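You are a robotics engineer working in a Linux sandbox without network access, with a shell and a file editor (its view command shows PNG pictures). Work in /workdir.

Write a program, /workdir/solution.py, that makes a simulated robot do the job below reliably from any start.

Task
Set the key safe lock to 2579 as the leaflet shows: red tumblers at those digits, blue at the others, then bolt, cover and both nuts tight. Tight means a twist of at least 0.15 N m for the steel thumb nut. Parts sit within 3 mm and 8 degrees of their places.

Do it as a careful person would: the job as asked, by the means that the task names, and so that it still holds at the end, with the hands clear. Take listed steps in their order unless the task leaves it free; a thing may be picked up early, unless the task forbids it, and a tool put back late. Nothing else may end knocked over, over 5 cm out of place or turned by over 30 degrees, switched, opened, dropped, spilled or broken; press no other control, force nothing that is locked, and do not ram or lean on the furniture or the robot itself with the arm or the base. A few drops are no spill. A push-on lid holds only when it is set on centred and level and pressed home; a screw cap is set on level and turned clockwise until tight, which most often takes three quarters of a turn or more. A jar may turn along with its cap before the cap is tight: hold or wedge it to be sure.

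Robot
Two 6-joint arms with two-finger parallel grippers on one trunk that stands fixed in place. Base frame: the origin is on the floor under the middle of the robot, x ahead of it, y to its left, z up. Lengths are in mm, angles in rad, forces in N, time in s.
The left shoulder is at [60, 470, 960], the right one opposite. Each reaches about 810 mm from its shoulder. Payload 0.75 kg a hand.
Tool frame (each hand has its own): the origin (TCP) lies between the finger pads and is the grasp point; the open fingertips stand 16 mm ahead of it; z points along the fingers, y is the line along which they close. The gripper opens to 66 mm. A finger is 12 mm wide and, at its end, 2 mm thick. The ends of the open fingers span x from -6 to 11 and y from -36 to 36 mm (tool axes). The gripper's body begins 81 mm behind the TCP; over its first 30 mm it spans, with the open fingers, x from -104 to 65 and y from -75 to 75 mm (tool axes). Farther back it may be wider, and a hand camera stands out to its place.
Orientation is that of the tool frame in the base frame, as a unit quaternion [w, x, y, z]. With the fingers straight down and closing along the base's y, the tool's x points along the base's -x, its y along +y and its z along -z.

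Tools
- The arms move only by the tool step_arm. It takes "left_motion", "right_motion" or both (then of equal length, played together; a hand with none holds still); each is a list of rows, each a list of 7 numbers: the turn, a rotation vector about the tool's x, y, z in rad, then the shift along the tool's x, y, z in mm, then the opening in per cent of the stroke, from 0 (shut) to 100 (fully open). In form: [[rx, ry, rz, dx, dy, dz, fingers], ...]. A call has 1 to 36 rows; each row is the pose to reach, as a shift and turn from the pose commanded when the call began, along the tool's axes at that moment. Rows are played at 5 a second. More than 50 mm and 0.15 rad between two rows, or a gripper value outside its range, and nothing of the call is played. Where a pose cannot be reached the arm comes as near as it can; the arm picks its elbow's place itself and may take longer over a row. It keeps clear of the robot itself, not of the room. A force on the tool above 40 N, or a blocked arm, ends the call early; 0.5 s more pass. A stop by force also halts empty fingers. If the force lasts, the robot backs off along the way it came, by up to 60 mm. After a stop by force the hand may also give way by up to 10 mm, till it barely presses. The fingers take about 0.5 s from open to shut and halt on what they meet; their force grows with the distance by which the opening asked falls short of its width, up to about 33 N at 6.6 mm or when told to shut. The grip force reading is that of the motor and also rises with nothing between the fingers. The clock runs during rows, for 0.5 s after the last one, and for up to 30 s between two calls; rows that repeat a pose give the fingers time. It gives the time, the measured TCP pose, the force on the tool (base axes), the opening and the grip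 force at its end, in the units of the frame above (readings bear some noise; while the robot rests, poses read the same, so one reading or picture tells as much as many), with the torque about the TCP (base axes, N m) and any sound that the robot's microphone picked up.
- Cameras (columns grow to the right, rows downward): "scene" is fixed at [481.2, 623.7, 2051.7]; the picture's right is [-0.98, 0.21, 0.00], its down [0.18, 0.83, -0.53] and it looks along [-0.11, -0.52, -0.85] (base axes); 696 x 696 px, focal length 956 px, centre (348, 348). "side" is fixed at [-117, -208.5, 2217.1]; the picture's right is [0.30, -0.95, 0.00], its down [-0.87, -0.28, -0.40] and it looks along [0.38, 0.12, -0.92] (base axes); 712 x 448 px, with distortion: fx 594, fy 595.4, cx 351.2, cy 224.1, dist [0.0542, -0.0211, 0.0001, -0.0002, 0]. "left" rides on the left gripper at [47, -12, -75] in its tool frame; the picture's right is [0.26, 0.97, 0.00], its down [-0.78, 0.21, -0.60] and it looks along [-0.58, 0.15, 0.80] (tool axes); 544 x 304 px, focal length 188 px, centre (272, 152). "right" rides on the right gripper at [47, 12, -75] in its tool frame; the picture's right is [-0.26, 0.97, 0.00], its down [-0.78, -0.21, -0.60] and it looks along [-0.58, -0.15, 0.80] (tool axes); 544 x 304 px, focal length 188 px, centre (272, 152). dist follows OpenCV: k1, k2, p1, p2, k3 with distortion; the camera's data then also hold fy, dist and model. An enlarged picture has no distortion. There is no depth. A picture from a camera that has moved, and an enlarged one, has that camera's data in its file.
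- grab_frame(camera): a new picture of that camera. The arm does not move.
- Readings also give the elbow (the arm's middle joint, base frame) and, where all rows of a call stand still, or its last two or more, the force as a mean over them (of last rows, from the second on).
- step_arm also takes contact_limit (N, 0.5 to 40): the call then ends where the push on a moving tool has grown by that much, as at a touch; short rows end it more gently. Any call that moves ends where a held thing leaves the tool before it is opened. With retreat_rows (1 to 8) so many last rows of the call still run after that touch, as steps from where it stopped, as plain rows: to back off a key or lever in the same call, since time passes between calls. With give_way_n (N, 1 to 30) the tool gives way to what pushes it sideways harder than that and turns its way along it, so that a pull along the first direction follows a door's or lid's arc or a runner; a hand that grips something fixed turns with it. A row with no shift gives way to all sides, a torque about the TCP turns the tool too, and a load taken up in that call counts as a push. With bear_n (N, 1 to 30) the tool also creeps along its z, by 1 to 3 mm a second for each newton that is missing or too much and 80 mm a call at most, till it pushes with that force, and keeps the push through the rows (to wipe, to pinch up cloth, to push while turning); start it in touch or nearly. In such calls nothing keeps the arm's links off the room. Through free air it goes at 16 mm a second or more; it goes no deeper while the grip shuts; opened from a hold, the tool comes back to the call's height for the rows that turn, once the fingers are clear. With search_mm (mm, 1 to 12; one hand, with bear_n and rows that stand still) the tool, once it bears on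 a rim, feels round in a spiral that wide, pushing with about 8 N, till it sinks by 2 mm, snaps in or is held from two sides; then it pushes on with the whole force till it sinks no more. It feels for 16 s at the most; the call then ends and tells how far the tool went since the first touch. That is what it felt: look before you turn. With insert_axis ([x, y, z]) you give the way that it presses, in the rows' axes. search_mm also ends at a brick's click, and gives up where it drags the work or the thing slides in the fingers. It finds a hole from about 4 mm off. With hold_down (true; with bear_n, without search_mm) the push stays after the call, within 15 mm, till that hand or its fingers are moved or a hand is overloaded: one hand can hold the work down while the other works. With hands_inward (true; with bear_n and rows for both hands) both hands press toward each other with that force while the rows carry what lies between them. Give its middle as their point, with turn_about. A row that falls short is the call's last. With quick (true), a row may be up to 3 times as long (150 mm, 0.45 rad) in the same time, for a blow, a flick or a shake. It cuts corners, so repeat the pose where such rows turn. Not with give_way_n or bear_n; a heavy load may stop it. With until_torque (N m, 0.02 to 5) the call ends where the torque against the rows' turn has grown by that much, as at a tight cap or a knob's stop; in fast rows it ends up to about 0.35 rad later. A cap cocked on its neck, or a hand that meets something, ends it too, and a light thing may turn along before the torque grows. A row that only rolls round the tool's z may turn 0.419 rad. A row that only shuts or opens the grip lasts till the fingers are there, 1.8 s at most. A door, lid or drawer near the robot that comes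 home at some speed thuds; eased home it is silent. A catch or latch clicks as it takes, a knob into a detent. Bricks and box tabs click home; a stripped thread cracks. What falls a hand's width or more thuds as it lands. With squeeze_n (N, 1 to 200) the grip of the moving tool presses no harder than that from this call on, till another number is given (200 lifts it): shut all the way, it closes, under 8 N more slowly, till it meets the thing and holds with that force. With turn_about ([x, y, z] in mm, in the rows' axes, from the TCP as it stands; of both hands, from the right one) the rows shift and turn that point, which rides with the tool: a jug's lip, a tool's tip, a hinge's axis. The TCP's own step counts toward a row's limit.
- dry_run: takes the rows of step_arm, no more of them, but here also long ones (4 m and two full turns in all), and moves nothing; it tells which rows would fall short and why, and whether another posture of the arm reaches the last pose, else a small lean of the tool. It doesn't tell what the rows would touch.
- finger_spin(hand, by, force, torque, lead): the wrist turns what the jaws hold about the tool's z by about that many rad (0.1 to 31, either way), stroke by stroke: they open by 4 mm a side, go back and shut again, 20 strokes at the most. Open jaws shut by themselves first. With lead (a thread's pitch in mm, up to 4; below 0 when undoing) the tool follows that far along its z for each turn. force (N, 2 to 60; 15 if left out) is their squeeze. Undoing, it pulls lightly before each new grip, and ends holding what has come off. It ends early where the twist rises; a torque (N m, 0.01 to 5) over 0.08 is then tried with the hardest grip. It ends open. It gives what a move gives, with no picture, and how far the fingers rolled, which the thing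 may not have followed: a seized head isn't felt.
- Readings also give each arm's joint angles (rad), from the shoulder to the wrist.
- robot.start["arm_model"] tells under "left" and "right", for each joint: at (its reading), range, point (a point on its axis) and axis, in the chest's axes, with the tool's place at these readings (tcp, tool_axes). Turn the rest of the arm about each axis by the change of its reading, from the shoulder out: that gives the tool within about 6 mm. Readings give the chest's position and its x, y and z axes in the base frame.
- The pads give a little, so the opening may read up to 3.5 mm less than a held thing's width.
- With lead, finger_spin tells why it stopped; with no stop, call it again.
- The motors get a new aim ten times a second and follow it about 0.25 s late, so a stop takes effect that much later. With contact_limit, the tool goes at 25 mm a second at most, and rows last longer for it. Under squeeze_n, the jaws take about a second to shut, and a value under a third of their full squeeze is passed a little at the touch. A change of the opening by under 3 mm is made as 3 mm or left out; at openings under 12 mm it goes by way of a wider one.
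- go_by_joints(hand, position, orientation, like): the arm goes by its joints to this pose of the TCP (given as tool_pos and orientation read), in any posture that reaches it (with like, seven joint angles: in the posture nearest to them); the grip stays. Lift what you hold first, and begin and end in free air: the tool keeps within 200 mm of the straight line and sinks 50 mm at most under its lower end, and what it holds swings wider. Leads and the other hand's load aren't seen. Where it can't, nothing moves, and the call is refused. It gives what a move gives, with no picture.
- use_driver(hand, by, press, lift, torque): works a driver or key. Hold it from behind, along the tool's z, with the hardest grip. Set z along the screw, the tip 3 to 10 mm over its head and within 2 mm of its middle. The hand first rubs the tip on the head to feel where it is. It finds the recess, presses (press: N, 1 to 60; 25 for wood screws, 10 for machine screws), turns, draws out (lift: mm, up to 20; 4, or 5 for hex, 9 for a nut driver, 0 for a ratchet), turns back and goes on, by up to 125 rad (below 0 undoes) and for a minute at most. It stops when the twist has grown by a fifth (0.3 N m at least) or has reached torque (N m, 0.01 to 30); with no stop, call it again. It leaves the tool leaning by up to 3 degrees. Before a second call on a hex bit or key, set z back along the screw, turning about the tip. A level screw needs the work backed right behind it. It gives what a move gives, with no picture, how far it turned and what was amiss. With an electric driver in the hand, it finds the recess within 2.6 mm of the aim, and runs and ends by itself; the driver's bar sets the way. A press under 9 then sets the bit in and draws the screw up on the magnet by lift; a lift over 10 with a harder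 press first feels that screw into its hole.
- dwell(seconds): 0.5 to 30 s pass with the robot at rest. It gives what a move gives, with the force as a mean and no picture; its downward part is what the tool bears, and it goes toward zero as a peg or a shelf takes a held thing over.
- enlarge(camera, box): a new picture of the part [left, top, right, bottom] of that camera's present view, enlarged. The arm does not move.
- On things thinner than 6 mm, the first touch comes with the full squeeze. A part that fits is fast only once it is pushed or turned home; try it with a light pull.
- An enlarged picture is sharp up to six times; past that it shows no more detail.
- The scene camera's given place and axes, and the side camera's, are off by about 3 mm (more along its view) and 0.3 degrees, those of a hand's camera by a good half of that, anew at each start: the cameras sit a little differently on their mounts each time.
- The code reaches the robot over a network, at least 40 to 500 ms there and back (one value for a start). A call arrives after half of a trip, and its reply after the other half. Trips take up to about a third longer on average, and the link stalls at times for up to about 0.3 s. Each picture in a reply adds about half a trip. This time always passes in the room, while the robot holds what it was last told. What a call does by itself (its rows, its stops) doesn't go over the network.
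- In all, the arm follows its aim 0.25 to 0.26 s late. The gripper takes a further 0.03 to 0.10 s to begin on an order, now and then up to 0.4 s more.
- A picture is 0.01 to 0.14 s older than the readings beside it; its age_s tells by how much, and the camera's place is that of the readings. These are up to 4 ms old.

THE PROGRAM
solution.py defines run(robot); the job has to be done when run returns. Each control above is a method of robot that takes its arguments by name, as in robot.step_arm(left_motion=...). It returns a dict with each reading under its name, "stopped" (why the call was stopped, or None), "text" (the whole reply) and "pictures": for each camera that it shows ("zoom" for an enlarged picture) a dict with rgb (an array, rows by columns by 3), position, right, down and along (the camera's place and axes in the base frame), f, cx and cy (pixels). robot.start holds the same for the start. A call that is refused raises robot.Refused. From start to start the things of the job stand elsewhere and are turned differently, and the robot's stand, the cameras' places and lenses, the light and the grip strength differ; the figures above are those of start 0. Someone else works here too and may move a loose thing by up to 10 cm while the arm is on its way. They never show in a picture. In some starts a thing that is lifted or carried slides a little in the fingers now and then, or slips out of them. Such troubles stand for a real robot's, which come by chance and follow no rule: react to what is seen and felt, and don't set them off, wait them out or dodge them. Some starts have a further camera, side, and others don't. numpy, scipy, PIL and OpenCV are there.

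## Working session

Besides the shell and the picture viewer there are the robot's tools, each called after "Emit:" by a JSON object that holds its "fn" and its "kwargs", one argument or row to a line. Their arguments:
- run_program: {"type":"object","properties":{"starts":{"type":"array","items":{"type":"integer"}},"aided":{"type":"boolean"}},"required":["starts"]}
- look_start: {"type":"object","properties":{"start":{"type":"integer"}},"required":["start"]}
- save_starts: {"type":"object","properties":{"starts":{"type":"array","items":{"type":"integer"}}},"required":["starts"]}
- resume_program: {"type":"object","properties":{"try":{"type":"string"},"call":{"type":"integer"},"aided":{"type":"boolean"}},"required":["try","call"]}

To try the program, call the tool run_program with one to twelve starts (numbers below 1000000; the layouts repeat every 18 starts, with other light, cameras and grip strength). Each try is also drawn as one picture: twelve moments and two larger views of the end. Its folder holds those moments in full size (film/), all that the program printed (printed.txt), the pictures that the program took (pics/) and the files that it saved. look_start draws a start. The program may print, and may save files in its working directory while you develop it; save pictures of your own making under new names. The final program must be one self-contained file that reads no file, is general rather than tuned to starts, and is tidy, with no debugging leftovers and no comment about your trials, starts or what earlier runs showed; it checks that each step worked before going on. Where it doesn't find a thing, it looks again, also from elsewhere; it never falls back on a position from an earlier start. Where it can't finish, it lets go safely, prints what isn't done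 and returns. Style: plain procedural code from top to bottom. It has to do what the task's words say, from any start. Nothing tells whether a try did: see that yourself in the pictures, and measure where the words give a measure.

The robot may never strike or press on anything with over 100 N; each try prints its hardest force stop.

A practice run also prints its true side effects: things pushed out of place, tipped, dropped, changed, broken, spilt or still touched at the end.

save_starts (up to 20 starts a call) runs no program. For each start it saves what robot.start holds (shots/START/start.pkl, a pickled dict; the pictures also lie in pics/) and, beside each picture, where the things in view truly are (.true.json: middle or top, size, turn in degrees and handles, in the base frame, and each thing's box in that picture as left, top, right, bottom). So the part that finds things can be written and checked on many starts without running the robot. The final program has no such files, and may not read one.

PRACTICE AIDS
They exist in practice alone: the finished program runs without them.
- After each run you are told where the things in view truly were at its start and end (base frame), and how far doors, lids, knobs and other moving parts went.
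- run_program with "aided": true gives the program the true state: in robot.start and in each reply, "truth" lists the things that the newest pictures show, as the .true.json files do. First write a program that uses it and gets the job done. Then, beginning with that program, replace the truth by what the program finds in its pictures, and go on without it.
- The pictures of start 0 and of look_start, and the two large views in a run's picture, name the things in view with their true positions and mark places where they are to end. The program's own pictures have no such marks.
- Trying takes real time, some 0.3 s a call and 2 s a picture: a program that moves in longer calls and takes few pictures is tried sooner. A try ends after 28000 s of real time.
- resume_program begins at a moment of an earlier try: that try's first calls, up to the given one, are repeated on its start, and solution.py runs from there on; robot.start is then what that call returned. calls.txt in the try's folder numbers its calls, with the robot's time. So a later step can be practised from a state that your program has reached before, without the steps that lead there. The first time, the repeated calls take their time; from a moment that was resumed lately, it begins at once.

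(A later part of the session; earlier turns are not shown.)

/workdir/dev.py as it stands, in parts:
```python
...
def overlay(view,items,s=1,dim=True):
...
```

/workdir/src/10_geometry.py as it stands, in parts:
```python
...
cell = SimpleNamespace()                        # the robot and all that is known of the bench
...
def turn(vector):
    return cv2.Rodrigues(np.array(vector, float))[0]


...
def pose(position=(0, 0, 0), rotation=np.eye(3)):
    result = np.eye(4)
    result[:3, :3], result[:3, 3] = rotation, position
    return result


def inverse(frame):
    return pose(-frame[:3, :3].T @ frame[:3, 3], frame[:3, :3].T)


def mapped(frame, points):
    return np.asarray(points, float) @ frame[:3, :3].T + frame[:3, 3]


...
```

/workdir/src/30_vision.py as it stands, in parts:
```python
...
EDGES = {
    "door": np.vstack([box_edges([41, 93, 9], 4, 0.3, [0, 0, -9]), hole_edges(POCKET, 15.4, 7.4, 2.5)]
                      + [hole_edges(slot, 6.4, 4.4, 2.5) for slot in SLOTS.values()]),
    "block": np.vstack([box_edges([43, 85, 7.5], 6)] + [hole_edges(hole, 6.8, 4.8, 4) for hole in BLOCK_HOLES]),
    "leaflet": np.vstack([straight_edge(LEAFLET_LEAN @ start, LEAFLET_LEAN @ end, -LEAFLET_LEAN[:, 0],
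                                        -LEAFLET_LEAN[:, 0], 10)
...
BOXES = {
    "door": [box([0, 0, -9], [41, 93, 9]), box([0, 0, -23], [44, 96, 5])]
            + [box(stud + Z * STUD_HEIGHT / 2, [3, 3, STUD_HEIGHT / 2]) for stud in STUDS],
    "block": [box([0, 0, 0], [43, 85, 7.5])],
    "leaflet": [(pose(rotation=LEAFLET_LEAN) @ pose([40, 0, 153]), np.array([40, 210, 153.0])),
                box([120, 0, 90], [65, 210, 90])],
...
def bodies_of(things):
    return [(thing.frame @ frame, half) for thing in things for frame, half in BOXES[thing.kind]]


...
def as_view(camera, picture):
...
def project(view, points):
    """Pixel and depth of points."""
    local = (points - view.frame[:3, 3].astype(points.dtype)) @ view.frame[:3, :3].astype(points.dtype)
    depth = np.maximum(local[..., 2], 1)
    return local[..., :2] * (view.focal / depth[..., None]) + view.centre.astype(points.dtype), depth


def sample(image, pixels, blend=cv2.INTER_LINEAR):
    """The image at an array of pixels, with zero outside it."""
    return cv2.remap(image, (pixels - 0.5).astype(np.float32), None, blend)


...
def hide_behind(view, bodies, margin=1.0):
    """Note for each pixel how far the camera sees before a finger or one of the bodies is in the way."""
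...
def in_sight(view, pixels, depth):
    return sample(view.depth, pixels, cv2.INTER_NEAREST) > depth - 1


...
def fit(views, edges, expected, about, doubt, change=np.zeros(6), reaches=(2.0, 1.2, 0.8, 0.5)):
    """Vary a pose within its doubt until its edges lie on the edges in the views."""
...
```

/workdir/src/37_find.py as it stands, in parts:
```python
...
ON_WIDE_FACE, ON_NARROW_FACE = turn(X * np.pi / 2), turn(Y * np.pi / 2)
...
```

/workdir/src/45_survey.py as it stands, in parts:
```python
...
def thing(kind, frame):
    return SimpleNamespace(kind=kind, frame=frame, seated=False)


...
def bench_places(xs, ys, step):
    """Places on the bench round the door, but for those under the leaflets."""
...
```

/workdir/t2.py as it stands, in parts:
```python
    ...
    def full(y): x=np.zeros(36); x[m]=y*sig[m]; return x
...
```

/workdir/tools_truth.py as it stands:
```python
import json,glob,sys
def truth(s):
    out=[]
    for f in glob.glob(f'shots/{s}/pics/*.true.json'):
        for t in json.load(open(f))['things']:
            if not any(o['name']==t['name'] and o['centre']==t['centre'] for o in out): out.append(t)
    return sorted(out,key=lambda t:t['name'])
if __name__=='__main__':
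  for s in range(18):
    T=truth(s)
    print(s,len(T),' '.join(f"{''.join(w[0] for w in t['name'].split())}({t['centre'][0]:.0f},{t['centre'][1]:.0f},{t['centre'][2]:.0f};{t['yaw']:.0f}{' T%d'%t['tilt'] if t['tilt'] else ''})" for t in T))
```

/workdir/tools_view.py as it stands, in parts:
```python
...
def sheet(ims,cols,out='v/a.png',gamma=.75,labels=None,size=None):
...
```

View /workdir/runs/010_start3/film.png

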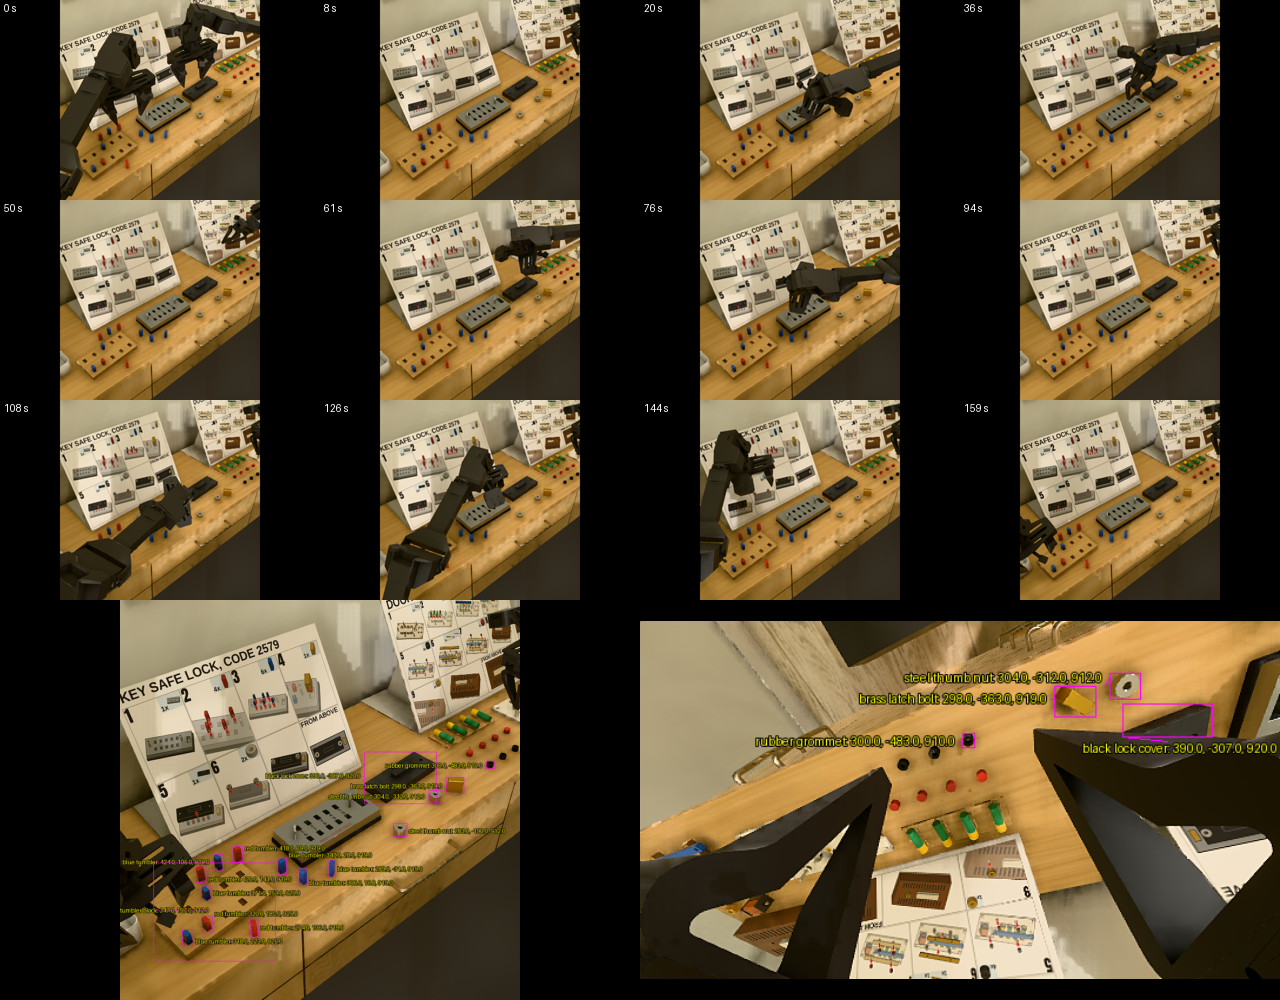

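```bash
cd /workdir && cat > tools_log.py <<'E'
import pickle,cv2,numpy as np,sys,glob
from tools_view import *
def load(d,what='view'):
    L=pickle.load(open(f'runs/{d}/log.pkl','rb'))
    L=[e for e in L if what is None or e.get('what','view')==what]
    for e in L:
        if 'pic' in e and e['pic']['rgb'].ndim<3: e['pic']['rgb']=cv2.imdecode(e['pic']['rgb'],1)
    return L
def state(d): return pickle.load(open(f'runs/{d}/state.pkl','rb'))
E
cat > t18.py <<'E'
from dev import *
ims=[]
for d in ('011_start10','011_start13','011_start12'):
    L=load(d); S=[e for e in L if e['cam']=='scene']
    print(d,S[0]['pic']['position'],S[0]['pic']['f'],S[0]['pic']['rgb'].shape)
    ims+=[S[0]['pic']['rgb'],S[1]['pic']['rgb']]
sheet(ims[::2]+ims[1::2],3,size=(560,560))
E
python t18.py
```

```text
011_start10 [-418.2 -801.2 1879.2] 956.1 (696, 696, 3)
011_start13 [  468.5 -1037.4  1862.8] 956.1 (696, 696, 3)
011_start12 [ 344.1 -829.7 1661.7] 720.2 (696, 696, 3)
```

View /workdir/v/a.png

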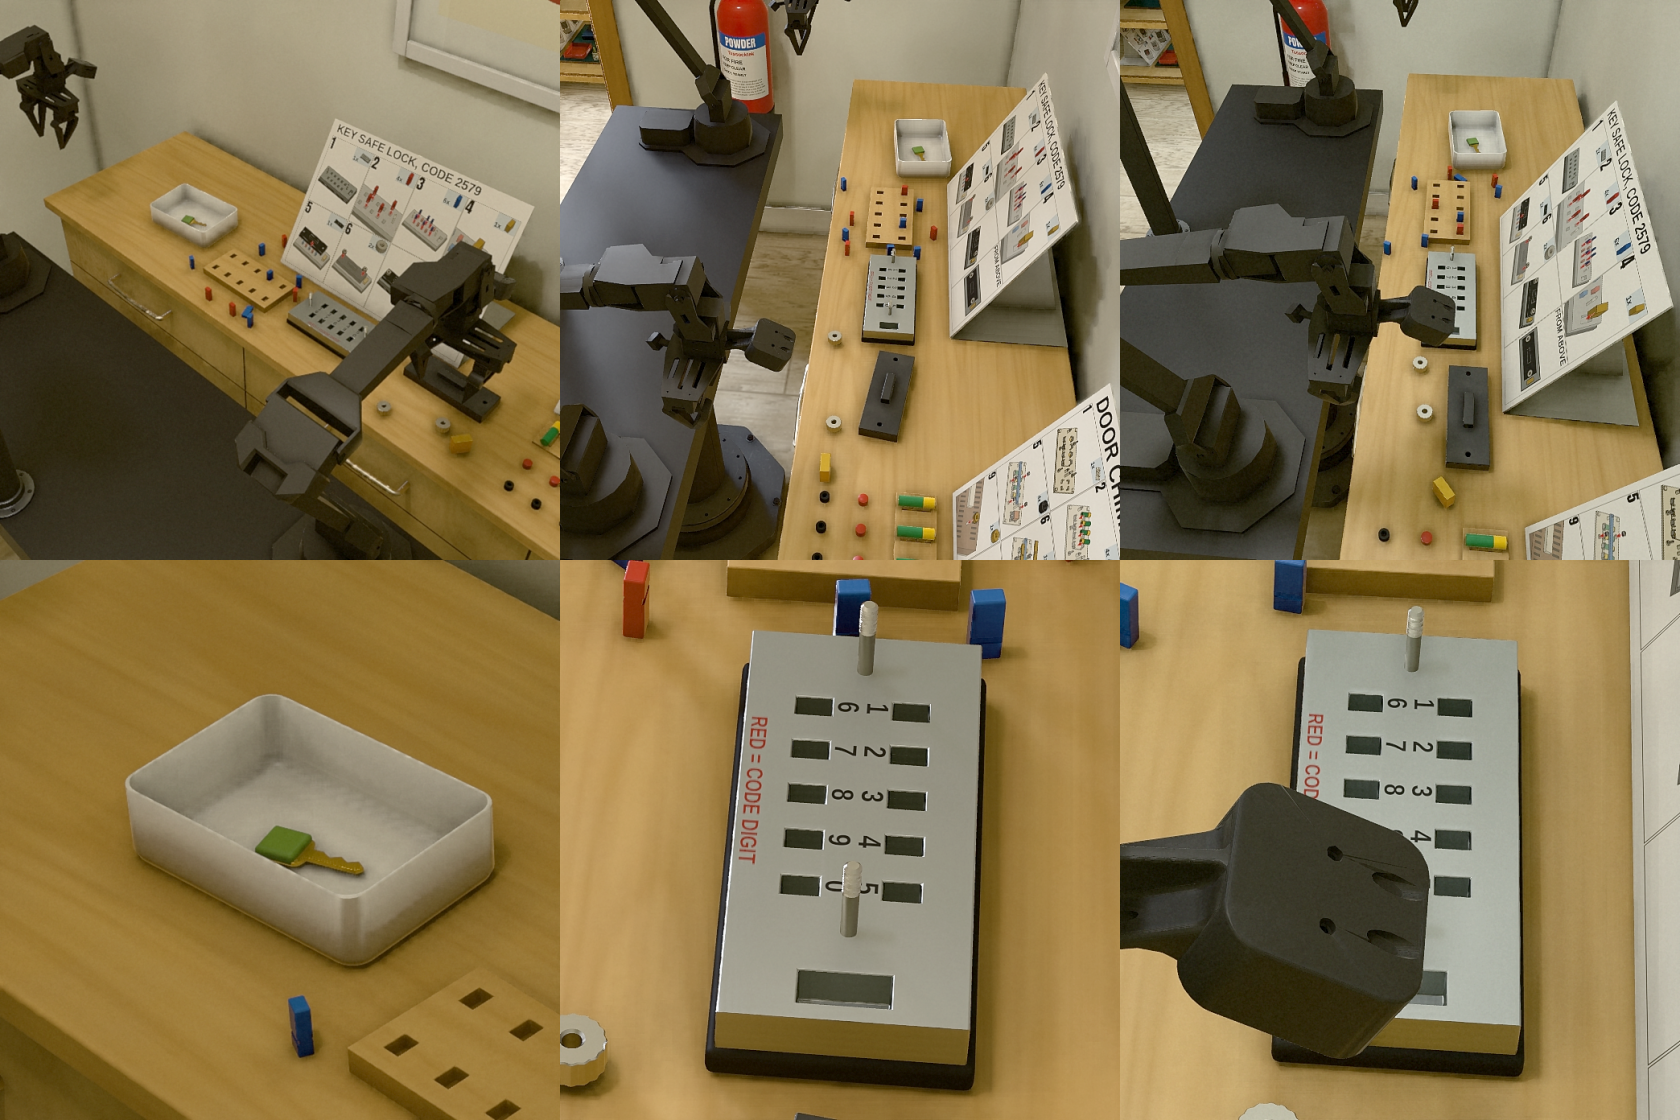

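```bash
cd /workdir && cat > t19.py <<'E'
from tools_truth import truth
import pickle,numpy as np
for s in range(18):
    T=truth(s); d=[t for t in T if 'safe door' in t['name']]
    p=pickle.load(open(f'shots/{s}/start.pkl','rb'))
    print(s,np.round(p['pictures']['scene']['position']),round(p['pictures']['scene']['f']),'side' in p['pictures'],[(t['name'][:9],t['centre'],t['size'],t['yaw'],t['tilt']) for t in T if 'leaflet' in t['name']])
for s in (18,19,22,23,26,36,44):
    p=pickle.load(open(f'shots/{s}/start.pkl','rb'))
    print(s,np.round(p['pictures']['scene']['position']),round(p['pictures']['scene']['f']),'side' in p['pictures'])
E
python t19.py; sed -n 1,68p exp/collect.py | grep -n -i park
```

```text
0 [ 481.  624. 2052.] 956 True []
1 [ 566.  751. 1838.] 956 True []
2 [ 383.  412. 1809.] 859 True []
3 [-179.  392. 1603.] 956 True []
4 [ 510. -678. 1650.] 741 True []
5 [ 515.  545. 1736.] 729 True []
6 [  542. -1074.  1822.] 956 True []
7 [ 539.  605. 1540.] 773 True []
8 [-130. -505. 1788.] 762 True []
9 [-187.  336. 1604.] 926 True []
10 [-418. -801. 1879.] 956 True [('key safe ', [544.0, -184.0, 1038.0], [420.0, 193.0, 265.0], -90.0, 0)]
11 [-501.  503. 1704.] 956 True []
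12 [ 344. -830. 1662.] 720 True []
13 [  468. -1037.  1863.] 956 True []
14 [  540. -1125.  1714.] 956 True []
15 [-166.  505. 1810.] 956 True [('key safe ', [623.0, -275.0, 1038.0], [420.0, 193.0, 265.0], -90.0, 0)]
16 [ 533.  558. 1562.] 878 True []
17 [  233. -1185.  1689.] 956 True []
18 [ 421.  946. 1687.] 956 True
19 [ 513.  774. 1826.] 956 True
22 [ 551. -793. 1634.] 869 True
23 [  50. -507. 1826.] 762 True
26 [ -13. -564. 1803.] 818 True
36 [ 546.  446. 1724.] 757 True
44 [-104. -423. 1850.] 753 True
37:    park={h:joints_as_read(h,pose([270,-500*SIDE[h],1120],np.diag([-1.,1,-1]))) for h in SIDE}
38:    for h in SIDE: glide(h,park[h])
67:        go(h,park[h],bodies)
```

```bash
cd /workdir && cat >> dev.py <<'E'
from tools_log import state
from tools_truth import truth as _truth
np.set_printoptions(precision=2,suppress=True,linewidth=170)
NAMES={'red tumbler':'red','blue tumbler':'blue','brass latch bolt':'bolt','black lock cover':'cover','steel thumb nut':'nut','tumbler block':'block','key tray':'tray','key safe door':'door'}
DOORS={0:(423,-146),1:(373,-196),2:(373,-96),3:(373,-96),4:(423,-46),5:(473,4),6:(373,-146),7:(373,-146),16:(373,-146),8:(373,4),9:(373,-196),10:(373,-196),11:(373,-196),12:(373,-196),13:(473,-96),14:(423,-146),15:(423,-296),17:(473,-146)}
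def true_frame(t):
    k=NAMES[t['name']]; c=np.array(t['centre'],float); yaw=np.radians(t['yaw'])
    if k=='door': return pose([c[0],c[1],933])
    if k=='cover': return pose([c[0],c[1],c[2]-7],turn(Z*(yaw+np.pi/2)))
    if k in('block','tray'): return pose([c[0],c[1],912.5 if k=='block' else 927],turn(Z*(yaw+np.pi/2)))
    if k=='nut': return pose([c[0],c[1],c[2]+.5])
    if k in('red','blue') and c[2]<910: return pose(c,turn(Z*(yaw))@ON_WIDE_FACE)
    if k in('red','blue') and c[2]<912: return pose(c,turn(Z*(yaw+np.pi/2))@ON_NARROW_FACE)
    return pose(c,turn(Z*(yaw+np.pi/2)))
def true_things(s,door=None):
    M=np.eye(4) if door is None else door@inverse(pose([*DOORS[s%18],933]))
    return [thing(NAMES[t['name']],M@true_frame(t)) for t in _truth(s%18) if t['name'] in NAMES and t['name']!='key safe door']
def restore(d):
    for k,v in state(d).items(): setattr(cell,k,v)
def view_at(e):
    a=cell.arms.get(e['cam'])
    if a: keep=a.joints,a.opening; a.joints,a.opening=e['joints'],e['opening']
    v=as_view(e['cam'],e['pic']); v.id=e['n']
    if a: a.joints,a.opening=keep
    return v
E
cat > t20.py <<'E'
from dev import *
ims=[];stats={}
for d in ['010_start3']+['011_start%d'%s for s in (4,5,6,8,12,13,17)]:
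    s=int(d.split('start')[1]); restore(d); L=load(d); T=true_things(s,cell.door.frame)
    V=[view_at(e) for e in L if e['tag']=='tour/run']
    print(d,[v.camera[0] for v in V])
    blk=[t for t in T if t.kind=='block'][0]
    for v in V:
        hide_behind(v,bodies_of(cell.things+[t for t in T if t.kind!='block']))
        r=fit([v],EDGES['block'],blk.frame,blk.frame,np.r_[[5.]*3,[.05]*3],reaches=(4,3,2,1.2,.8))
        if r.length>350: print('   ',v.id,v.camera,round(r.share,2),round(r.length),r.change[:3],r.change[3:]*1000)
    if s in (5,12): ims+=[overlay(v,[(t.kind,t.frame) for t in T]) for v in V[:12]]
sheet(ims[:12],3)
E
python t20.py
```

```text
010_start3 ['r', 'r', 'r', 'r', 'r', 'r', 'l', 'l', 'l', 'l', 'l', 'l']
    32 right 0.84 624 [-1.36  2.58 -0.93] [ 4.87  5.83 -3.92]
    58 left 1.0 421 [-0.41  0.45  0.37] [ 9.57 -0.29 -2.67]
    61 left 0.94 1063 [-0.66  1.5   0.93] [ 7.13  1.27 -0.04]
    63 left 0.99 448 [-0.69  0.82  0.18] [ 6.33  3.59 -6.91]
    65 left 0.92 528 [-1.29  0.58  0.54] [ 4.51 -0.24  2.6 ]
    68 left 0.6 462 [-3.09 -7.44 -2.66] [-38.94 -36.27  18.19]
    70 left 0.93 1020 [-1.7  -0.06 -0.34] [ 1.98  4.55 -4.08]
011_start4 ['r', 'r', 'r', 'r', 'r', 'r', 'l', 'l', 'l', 'l', 'l', 'l']
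    29 right 0.82 492 [-1.54 -3.94  1.53] [19.83  0.96 -3.85]
    33 right 0.92 956 [-1.26 -1.17  2.54] [3.97 4.66 4.77]
    60 left 1.0 673 [-0.82  0.34 -0.14] [4.52 2.49 0.28]
    63 left 1.0 950 [-0.82  0.11 -0.29] [3.61 5.71 3.15]
    67 left 0.97 643 [-0.43  0.21 -0.03] [ 2.37 -6.45  0.79]
    69 left 1.0 765 [-1.99 -0.25 -0.9 ] [ 0.39 -1.96  1.2 ]
    72 left 0.99 617 [-1.44 -0.6   0.04] [-0.25  3.15 -0.04]
    74 left 0.94 1015 [-1.57  0.15 -0.73] [2.94 2.06 2.08]
011_start5 ['r', 'r', 'r', 'r', 'r', 'r', 'l', 'l', 'l', 'l', 'l', 'l']
    29 right 0.98 723 [0.37 0.77 0.93] [ 5.61 -1.96  1.71]
    56 left 0.98 643 [1.01 0.59 2.17] [ 6.8   9.58 -0.49]
    60 left 0.99 1058 [0.21 0.44 1.04] [ 8.73 -5.48  2.74]
    62 left 0.99 620 [0.13 1.48 1.37] [ 6.01 -2.34 -2.68]
    64 left 0.97 1192 [0.41 2.43 2.1 ] [ 1.99 -0.6  -2.12]
    67 left 0.89 808 [ 1.3  -0.15  2.97] [ 1.36 -2.21  6.03]
    70 left 0.95 1054 [1.29 1.73 3.16] [1.21 1.   2.93]
011_start6 ['r', 'r', 'r', 'r', 'r', 'r', 'r', 'r', 'r', 'l', 'l', 'l']
    31 right 0.82 873 [ 0.07 -2.04  0.5 ] [2.42 2.95 0.63]
    38 right 0.99 834 [0.13 1.14 2.42] [10.98 -2.22 -1.28]
    41 right 0.92 934 [-0.49  0.06  0.48] [4.5  8.67 1.82]
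    43 right 0.9 940 [ 0.73 -0.3   2.15] [ 0.18 11.62 -3.54]
    65 left 0.78 655 [0.64 0.52 1.64] [  0.47  16.51 -10.39]
    68 left 0.99 733 [-1.39  1.    0.8 ] [7.33 1.43 4.74]
    70 left 0.93 515 [-1.07  0.61  0.49] [4.09 3.05 0.03]
011_start8 ['r', 'r', 'r', 'r', 'r', 'r', 'l', 'l', 'l', 'l', 'l', 'l']
    35 right 0.91 786 [ 0.01  2.98 -1.4 ] [ 5.07  0.87 -2.9 ]
    55 left 0.82 576 [-0.01  0.57  0.79] [ 3.33 -2.52  1.66]
    58 left 0.97 564 [0.64 1.43 0.61] [ 0.72  6.44 -4.48]
    60 left 0.99 725 [-0.16  1.51 -0.01] [ 6.16  5.12 -0.66]
    63 left 1.0 722 [0.19 2.31 3.75] [-20.42  10.59  -0.83]
    66 left 0.99 586 [-0.25  0.5  -0.68] [0.93 5.32 3.67]
    69 left 0.92 921 [1.03 1.58 0.35] [-11.1    6.49   3.02]
011_start12 ['r', 'r', 'r', 'r', 'r', 'r', 'r', 'r', 'r', 'l', 'l', 'l']
    33 right 0.96 458 [-0.03  1.66  0.65] [ 6.57 -5.69  1.11]
    41 right 1.0 697 [ 0.02  0.77 -0.03] [ 7.   -2.29  3.81]
    45 right 0.96 923 [-0.44  1.09  0.18] [11.23  2.56  0.19]
    47 right 0.95 815 [-0.09  0.12  0.8 ] [3.8  2.24 0.08]
    70 left 0.98 801 [-1.15  1.06  2.56] [-2.12  8.75 -1.46]
    72 left 0.9 617 [1.07 1.38 0.14] [ 4.48 -6.19 -0.46]
    74 left 0.97 622 [ 1.76 -0.01  0.88] [-5.85  5.05  5.32]
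011_start13 ['r', 'r', 'r', 'r', 'r', 'r', 'l', 'l', 'l', 'l', 'l', 'l']
    25 right 0.75 355 [-0.37  2.56 -1.68] [-19.55 -31.78   1.67]
    34 right 0.87 601 [ 0.35 -2.75  0.75] [-0.83 -0.39  2.13]
    41 right 1.0 970 [-0.74 -0.11 -1.05] [-0.52  2.57 -0.02]
    63 left 0.99 647 [-1.02  0.45 -0.76] [ 4.99  0.03 -0.49]
    66 left 0.94 824 [-1.03  0.71  0.24] [8.1  5.25 2.72]
    70 left 0.99 628 [-1.78  1.14 -1.36] [7.35 5.66 2.87]
    72 left 0.74 447 [-2.97  0.23 -0.84] [-32.27 -34.86  10.6 ]
    74 left 0.98 732 [-3.44 -0.83 -0.06] [ 4.43 14.76  4.1 ]
    76 left 0.93 813 [-3.54 -0.15 -1.28] [-2.21  4.71  1.32]
011_start17 ['r', 'r', 'r', 'r', 'r', 'r', 'r', 'r', 'r', 'l', 'l', 'l']
    27 right 0.67 411 [ 2.46 -3.87 -0.31] [ 1.62 -7.24  3.82]
    31 right 0.94 406 [ 0.17  4.41 -0.59] [15.25 -0.2   6.62]
    37 right 0.76 687 [0.4  0.32 0.15] [ 0.04 -6.64  0.96]
    39 right 1.0 782 [ 0.22  0.21 -0.3 ] [ 1.64  2.59 -2.12]
    43 right 0.95 354 [-0.64  0.28 -0.41] [ 7.68 -0.14  4.82]
    45 right 0.99 984 [-1.22  0.63  0.85] [ 2.32 -1.23  1.58]
    66 left 0.97 805 [ 0.47 -0.01  2.19] [-0.82 -3.26 -0.99]
    68 left 0.93 478 [-1.67 -1.77 -0.46] [ 1.72  2.83 -1.58]
    71 left 0.98 643 [ 0.04 -0.28  5.99] [-21.12  -4.06  -4.23]
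```

View /workdir/v/a.png

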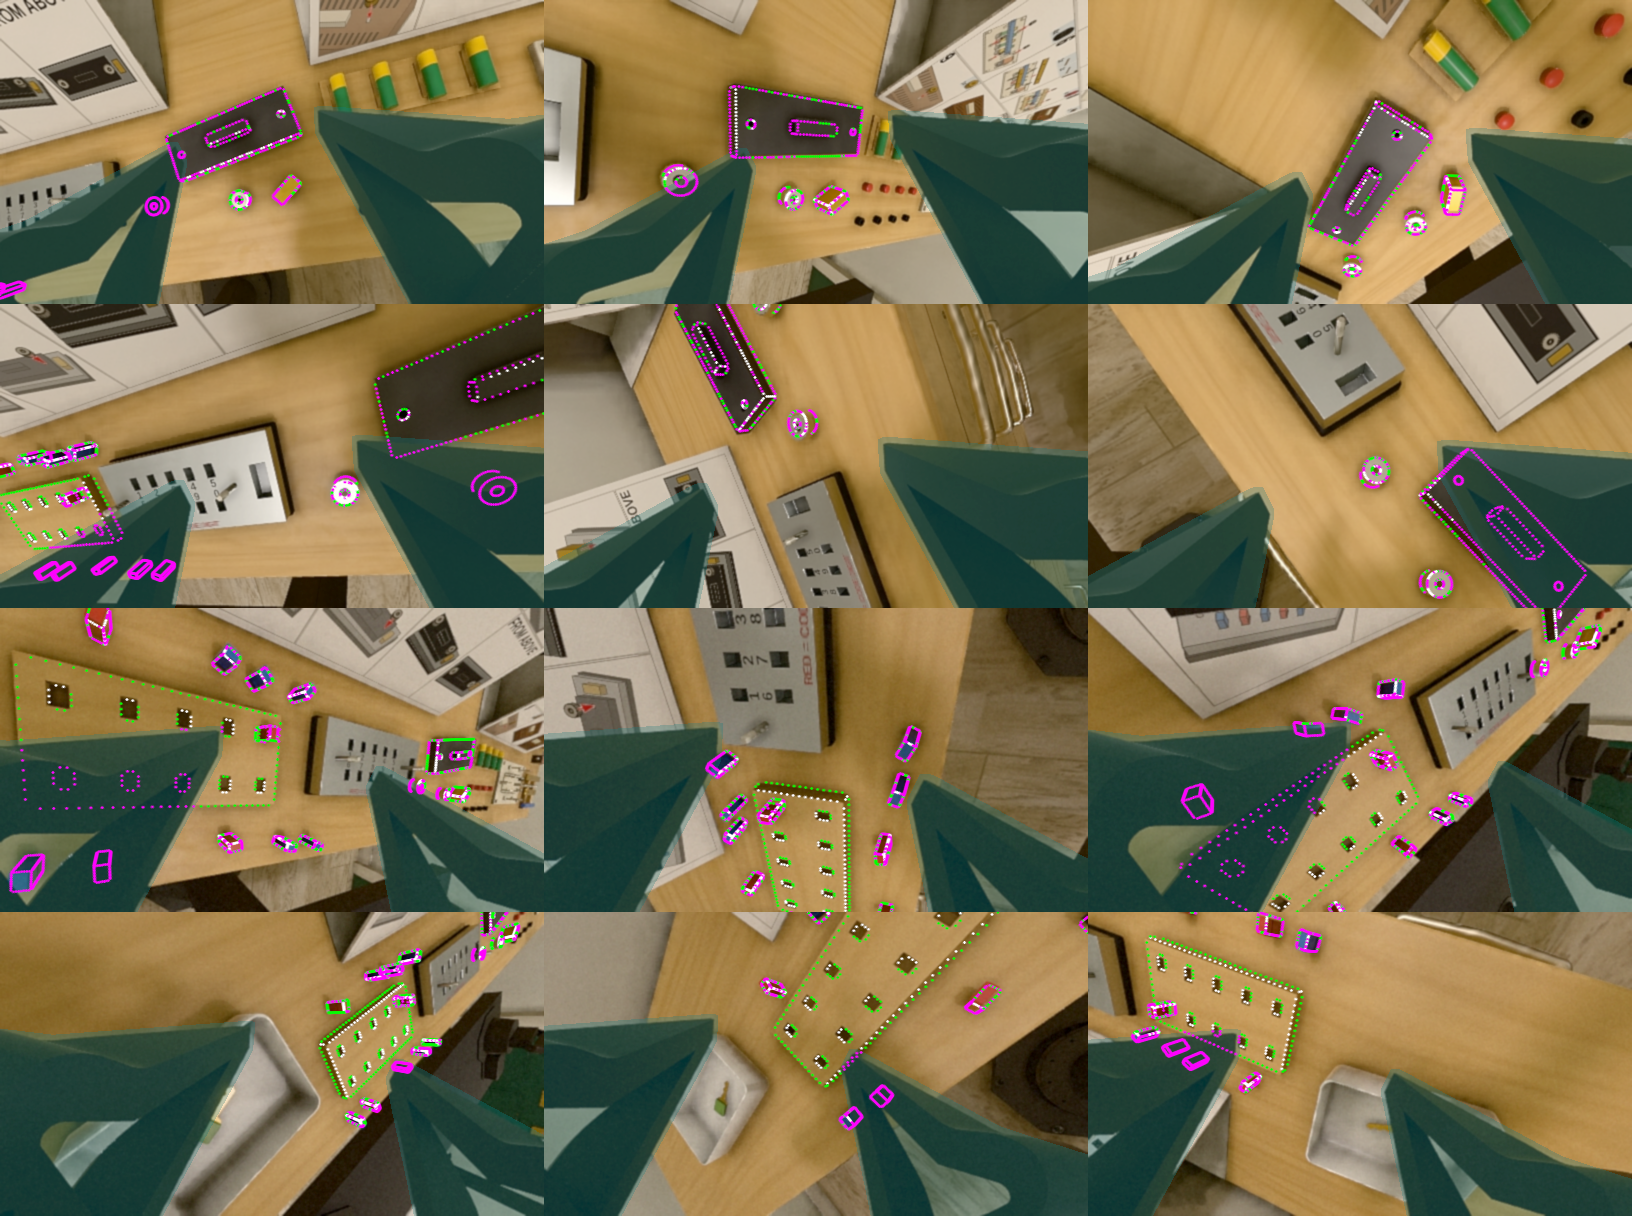

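```bash
cd /workdir && cat > t21.py <<'E'
from dev import *
import collections
P=collections.defaultdict(list)
for d in ['010_start3']+['011_start%d'%s for s in (4,5,6,8,12,13,15,17)]:
    s=int(d.split('start')[1]); restore(d); L=load(d); T=true_things(s,cell.door.frame)
    V=[view_at(e) for e in L if e['tag'].startswith('tour/')]
    bp=bench_places((-110,80),(-330,400),10)
    wood={}
    for v in V:
        hide_behind(v,bodies_of(cell.things+T),5); px,dp=project(v,bp[None]); ok=in_sight(v,px,dp)[0]
        v.w=np.log(sample(v.rgb,px)[0][ok]+8); wood.setdefault(v.camera,[]).append(v.w)
    wood={c:np.median(np.vstack(w),0) for c,w in wood.items()}
    print(d,{c:np.r_[np.exp(w[1]),w[0]-w[1],w[1]-w[2]] for c,w in wood.items()}, np.std([np.median(v.w[:,1])-wood[v.camera][1] for v in V if len(v.w)>50]).round(2))
    for v in V:
        P['wood'].append(np.c_[v.w-wood[v.camera],v.w][::10])
        for t in T:
            if t.kind in('tray','block'): continue
            hide_behind(v,bodies_of(cell.things+[o for o in T if o is not t]),3)
            px,dp=project(v,t.frame[None,:3,3][None]); 
            if not in_sight(v,px,dp)[0,0] or v.focal/dp[0,0]<.75: continue
            r=fit([v],EDGES[t.kind],t.frame,pose(t.frame[:3,3]),np.r_[3,3,.1,.001,.001,.02],reaches=(3,2,1.5))
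            if r.share<.7: continue
            pts=mapped(r.frame,np.random.uniform(-.6,.6,(30,3))*BOXES[t.kind][0][1])
            px,dp=project(v,pts[None]); ok=in_sight(v,px,dp)[0]; c=np.log(sample(v.rgb,px)[0][ok]+8)
            P[t.kind].append(np.c_[c-wood[v.camera],c])
im=np.full((900,1700,3),255,np.uint8)
for k,c in dict(wood=(150,200,200),cover=(0,0,0),nut=(150,150,150),bolt=(0,170,0),red=(0,0,255),blue=(255,0,0)).items():
    A=np.vstack(P[k]); a,b,l=A[:,0]-A[:,1],A[:,1]-A[:,2],A[:,1]
    print(k,len(A),'a',np.percentile(a,[2,10,50,90,98]),'b',np.percentile(b,[2,10,50,90,98]),'l',np.percentile(l,[2,10,50,90,98]))
    for x,y,z in zip(a,b,l):
        cv2.circle(im,(int(500+x*300),int(350-y*250)),1,c,-1); cv2.circle(im,(int(1400+z*200),int(350-y*250)),1,c,-1)
for x in np.arange(-1.5,1.6,.5): cv2.line(im,(int(500+x*300),0),(int(500+x*300),900),(220,220,220)); cv2.line(im,(0,int(350-x*250)),(1700,int(350-x*250)),(220,220,220))
cv2.imwrite('v/a.png',cv2.resize(im,None,fx=.7,fy=.7,interpolation=cv2.INTER_AREA))
E
python t21.py
```

```text
010_start3 {'right': array([142.35,   0.28,   0.62], dtype=float32), 'left': array([157.96,   0.26,   0.62], dtype=float32)} 0.06
011_start4 {'right': array([135.67,   0.26,   0.61], dtype=float32), 'left': array([126.48,   0.28,   0.66], dtype=float32)} 0.1
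011_start5 {'right': array([135.09,   0.29,   0.62], dtype=float32), 'left': array([129.46,   0.29,   0.62], dtype=float32)} 0.08
011_start6 {'right': array([154.51,   0.26,   0.5 ], dtype=float32), 'left': array([144.61,   0.25,   0.5 ], dtype=float32)} 0.08
011_start8 {'right': array([134.18,   0.29,   0.57], dtype=float32), 'left': array([127.07,   0.28,   0.57], dtype=float32)} 0.08
011_start12 {'right': array([141.67,   0.27,   0.58], dtype=float32), 'left': array([149.39,   0.26,   0.57], dtype=float32)} 0.08
011_start13 {'right': array([140.6 ,   0.25,   0.59], dtype=float32), 'left': array([129.25,   0.26,   0.62], dtype=float32)} 0.1
011_start15 {'right': array([112.82,   0.34,   0.79], dtype=float32), 'left': array([108.44,   0.29,   0.67], dtype=float32)} 0.06
011_start17 {'right': array([143.09,   0.29,   0.56], dtype=float32), 'left': array([125.92,   0.28,   0.53], dtype=float32)} 0.08
wood 4662 a [-0.13 -0.02  0.    0.03  0.05] b [-0.33 -0.11  0.01  0.23  0.44] l [-0.55 -0.29  0.    0.16  0.24]
cover 974 a [-0.26 -0.22 -0.18 -0.12 -0.05] b [-0.59 -0.5  -0.36 -0.17 -0.06] l [-2.32 -1.78 -1.2  -0.89 -0.46]
nut 2998 a [-0.26 -0.22 -0.19  0.04  0.07] b [-0.6  -0.51 -0.38  0.34  0.57] l [-1.39 -0.74 -0.03  0.38  0.62]
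bolt 826 a [-0.2  -0.06  0.03  0.2   0.21] b [-0.22  0.06  1.07  1.72  1.81] l [-0.6  -0.51 -0.17  0.46  0.56]
red 3899 a [0.48 0.62 0.82 0.96 1.03] b [-0.35  0.    0.55  0.81  0.95] l [-1.71 -1.57 -1.31 -0.92 -0.7 ]
blue 6902 a [-1.19 -0.98 -0.54 -0.03  0.14] b [-1.43 -1.32 -1.13 -0.84 -0.48] l [-2.22 -1.91 -1.35 -0.49 -0.15]
```

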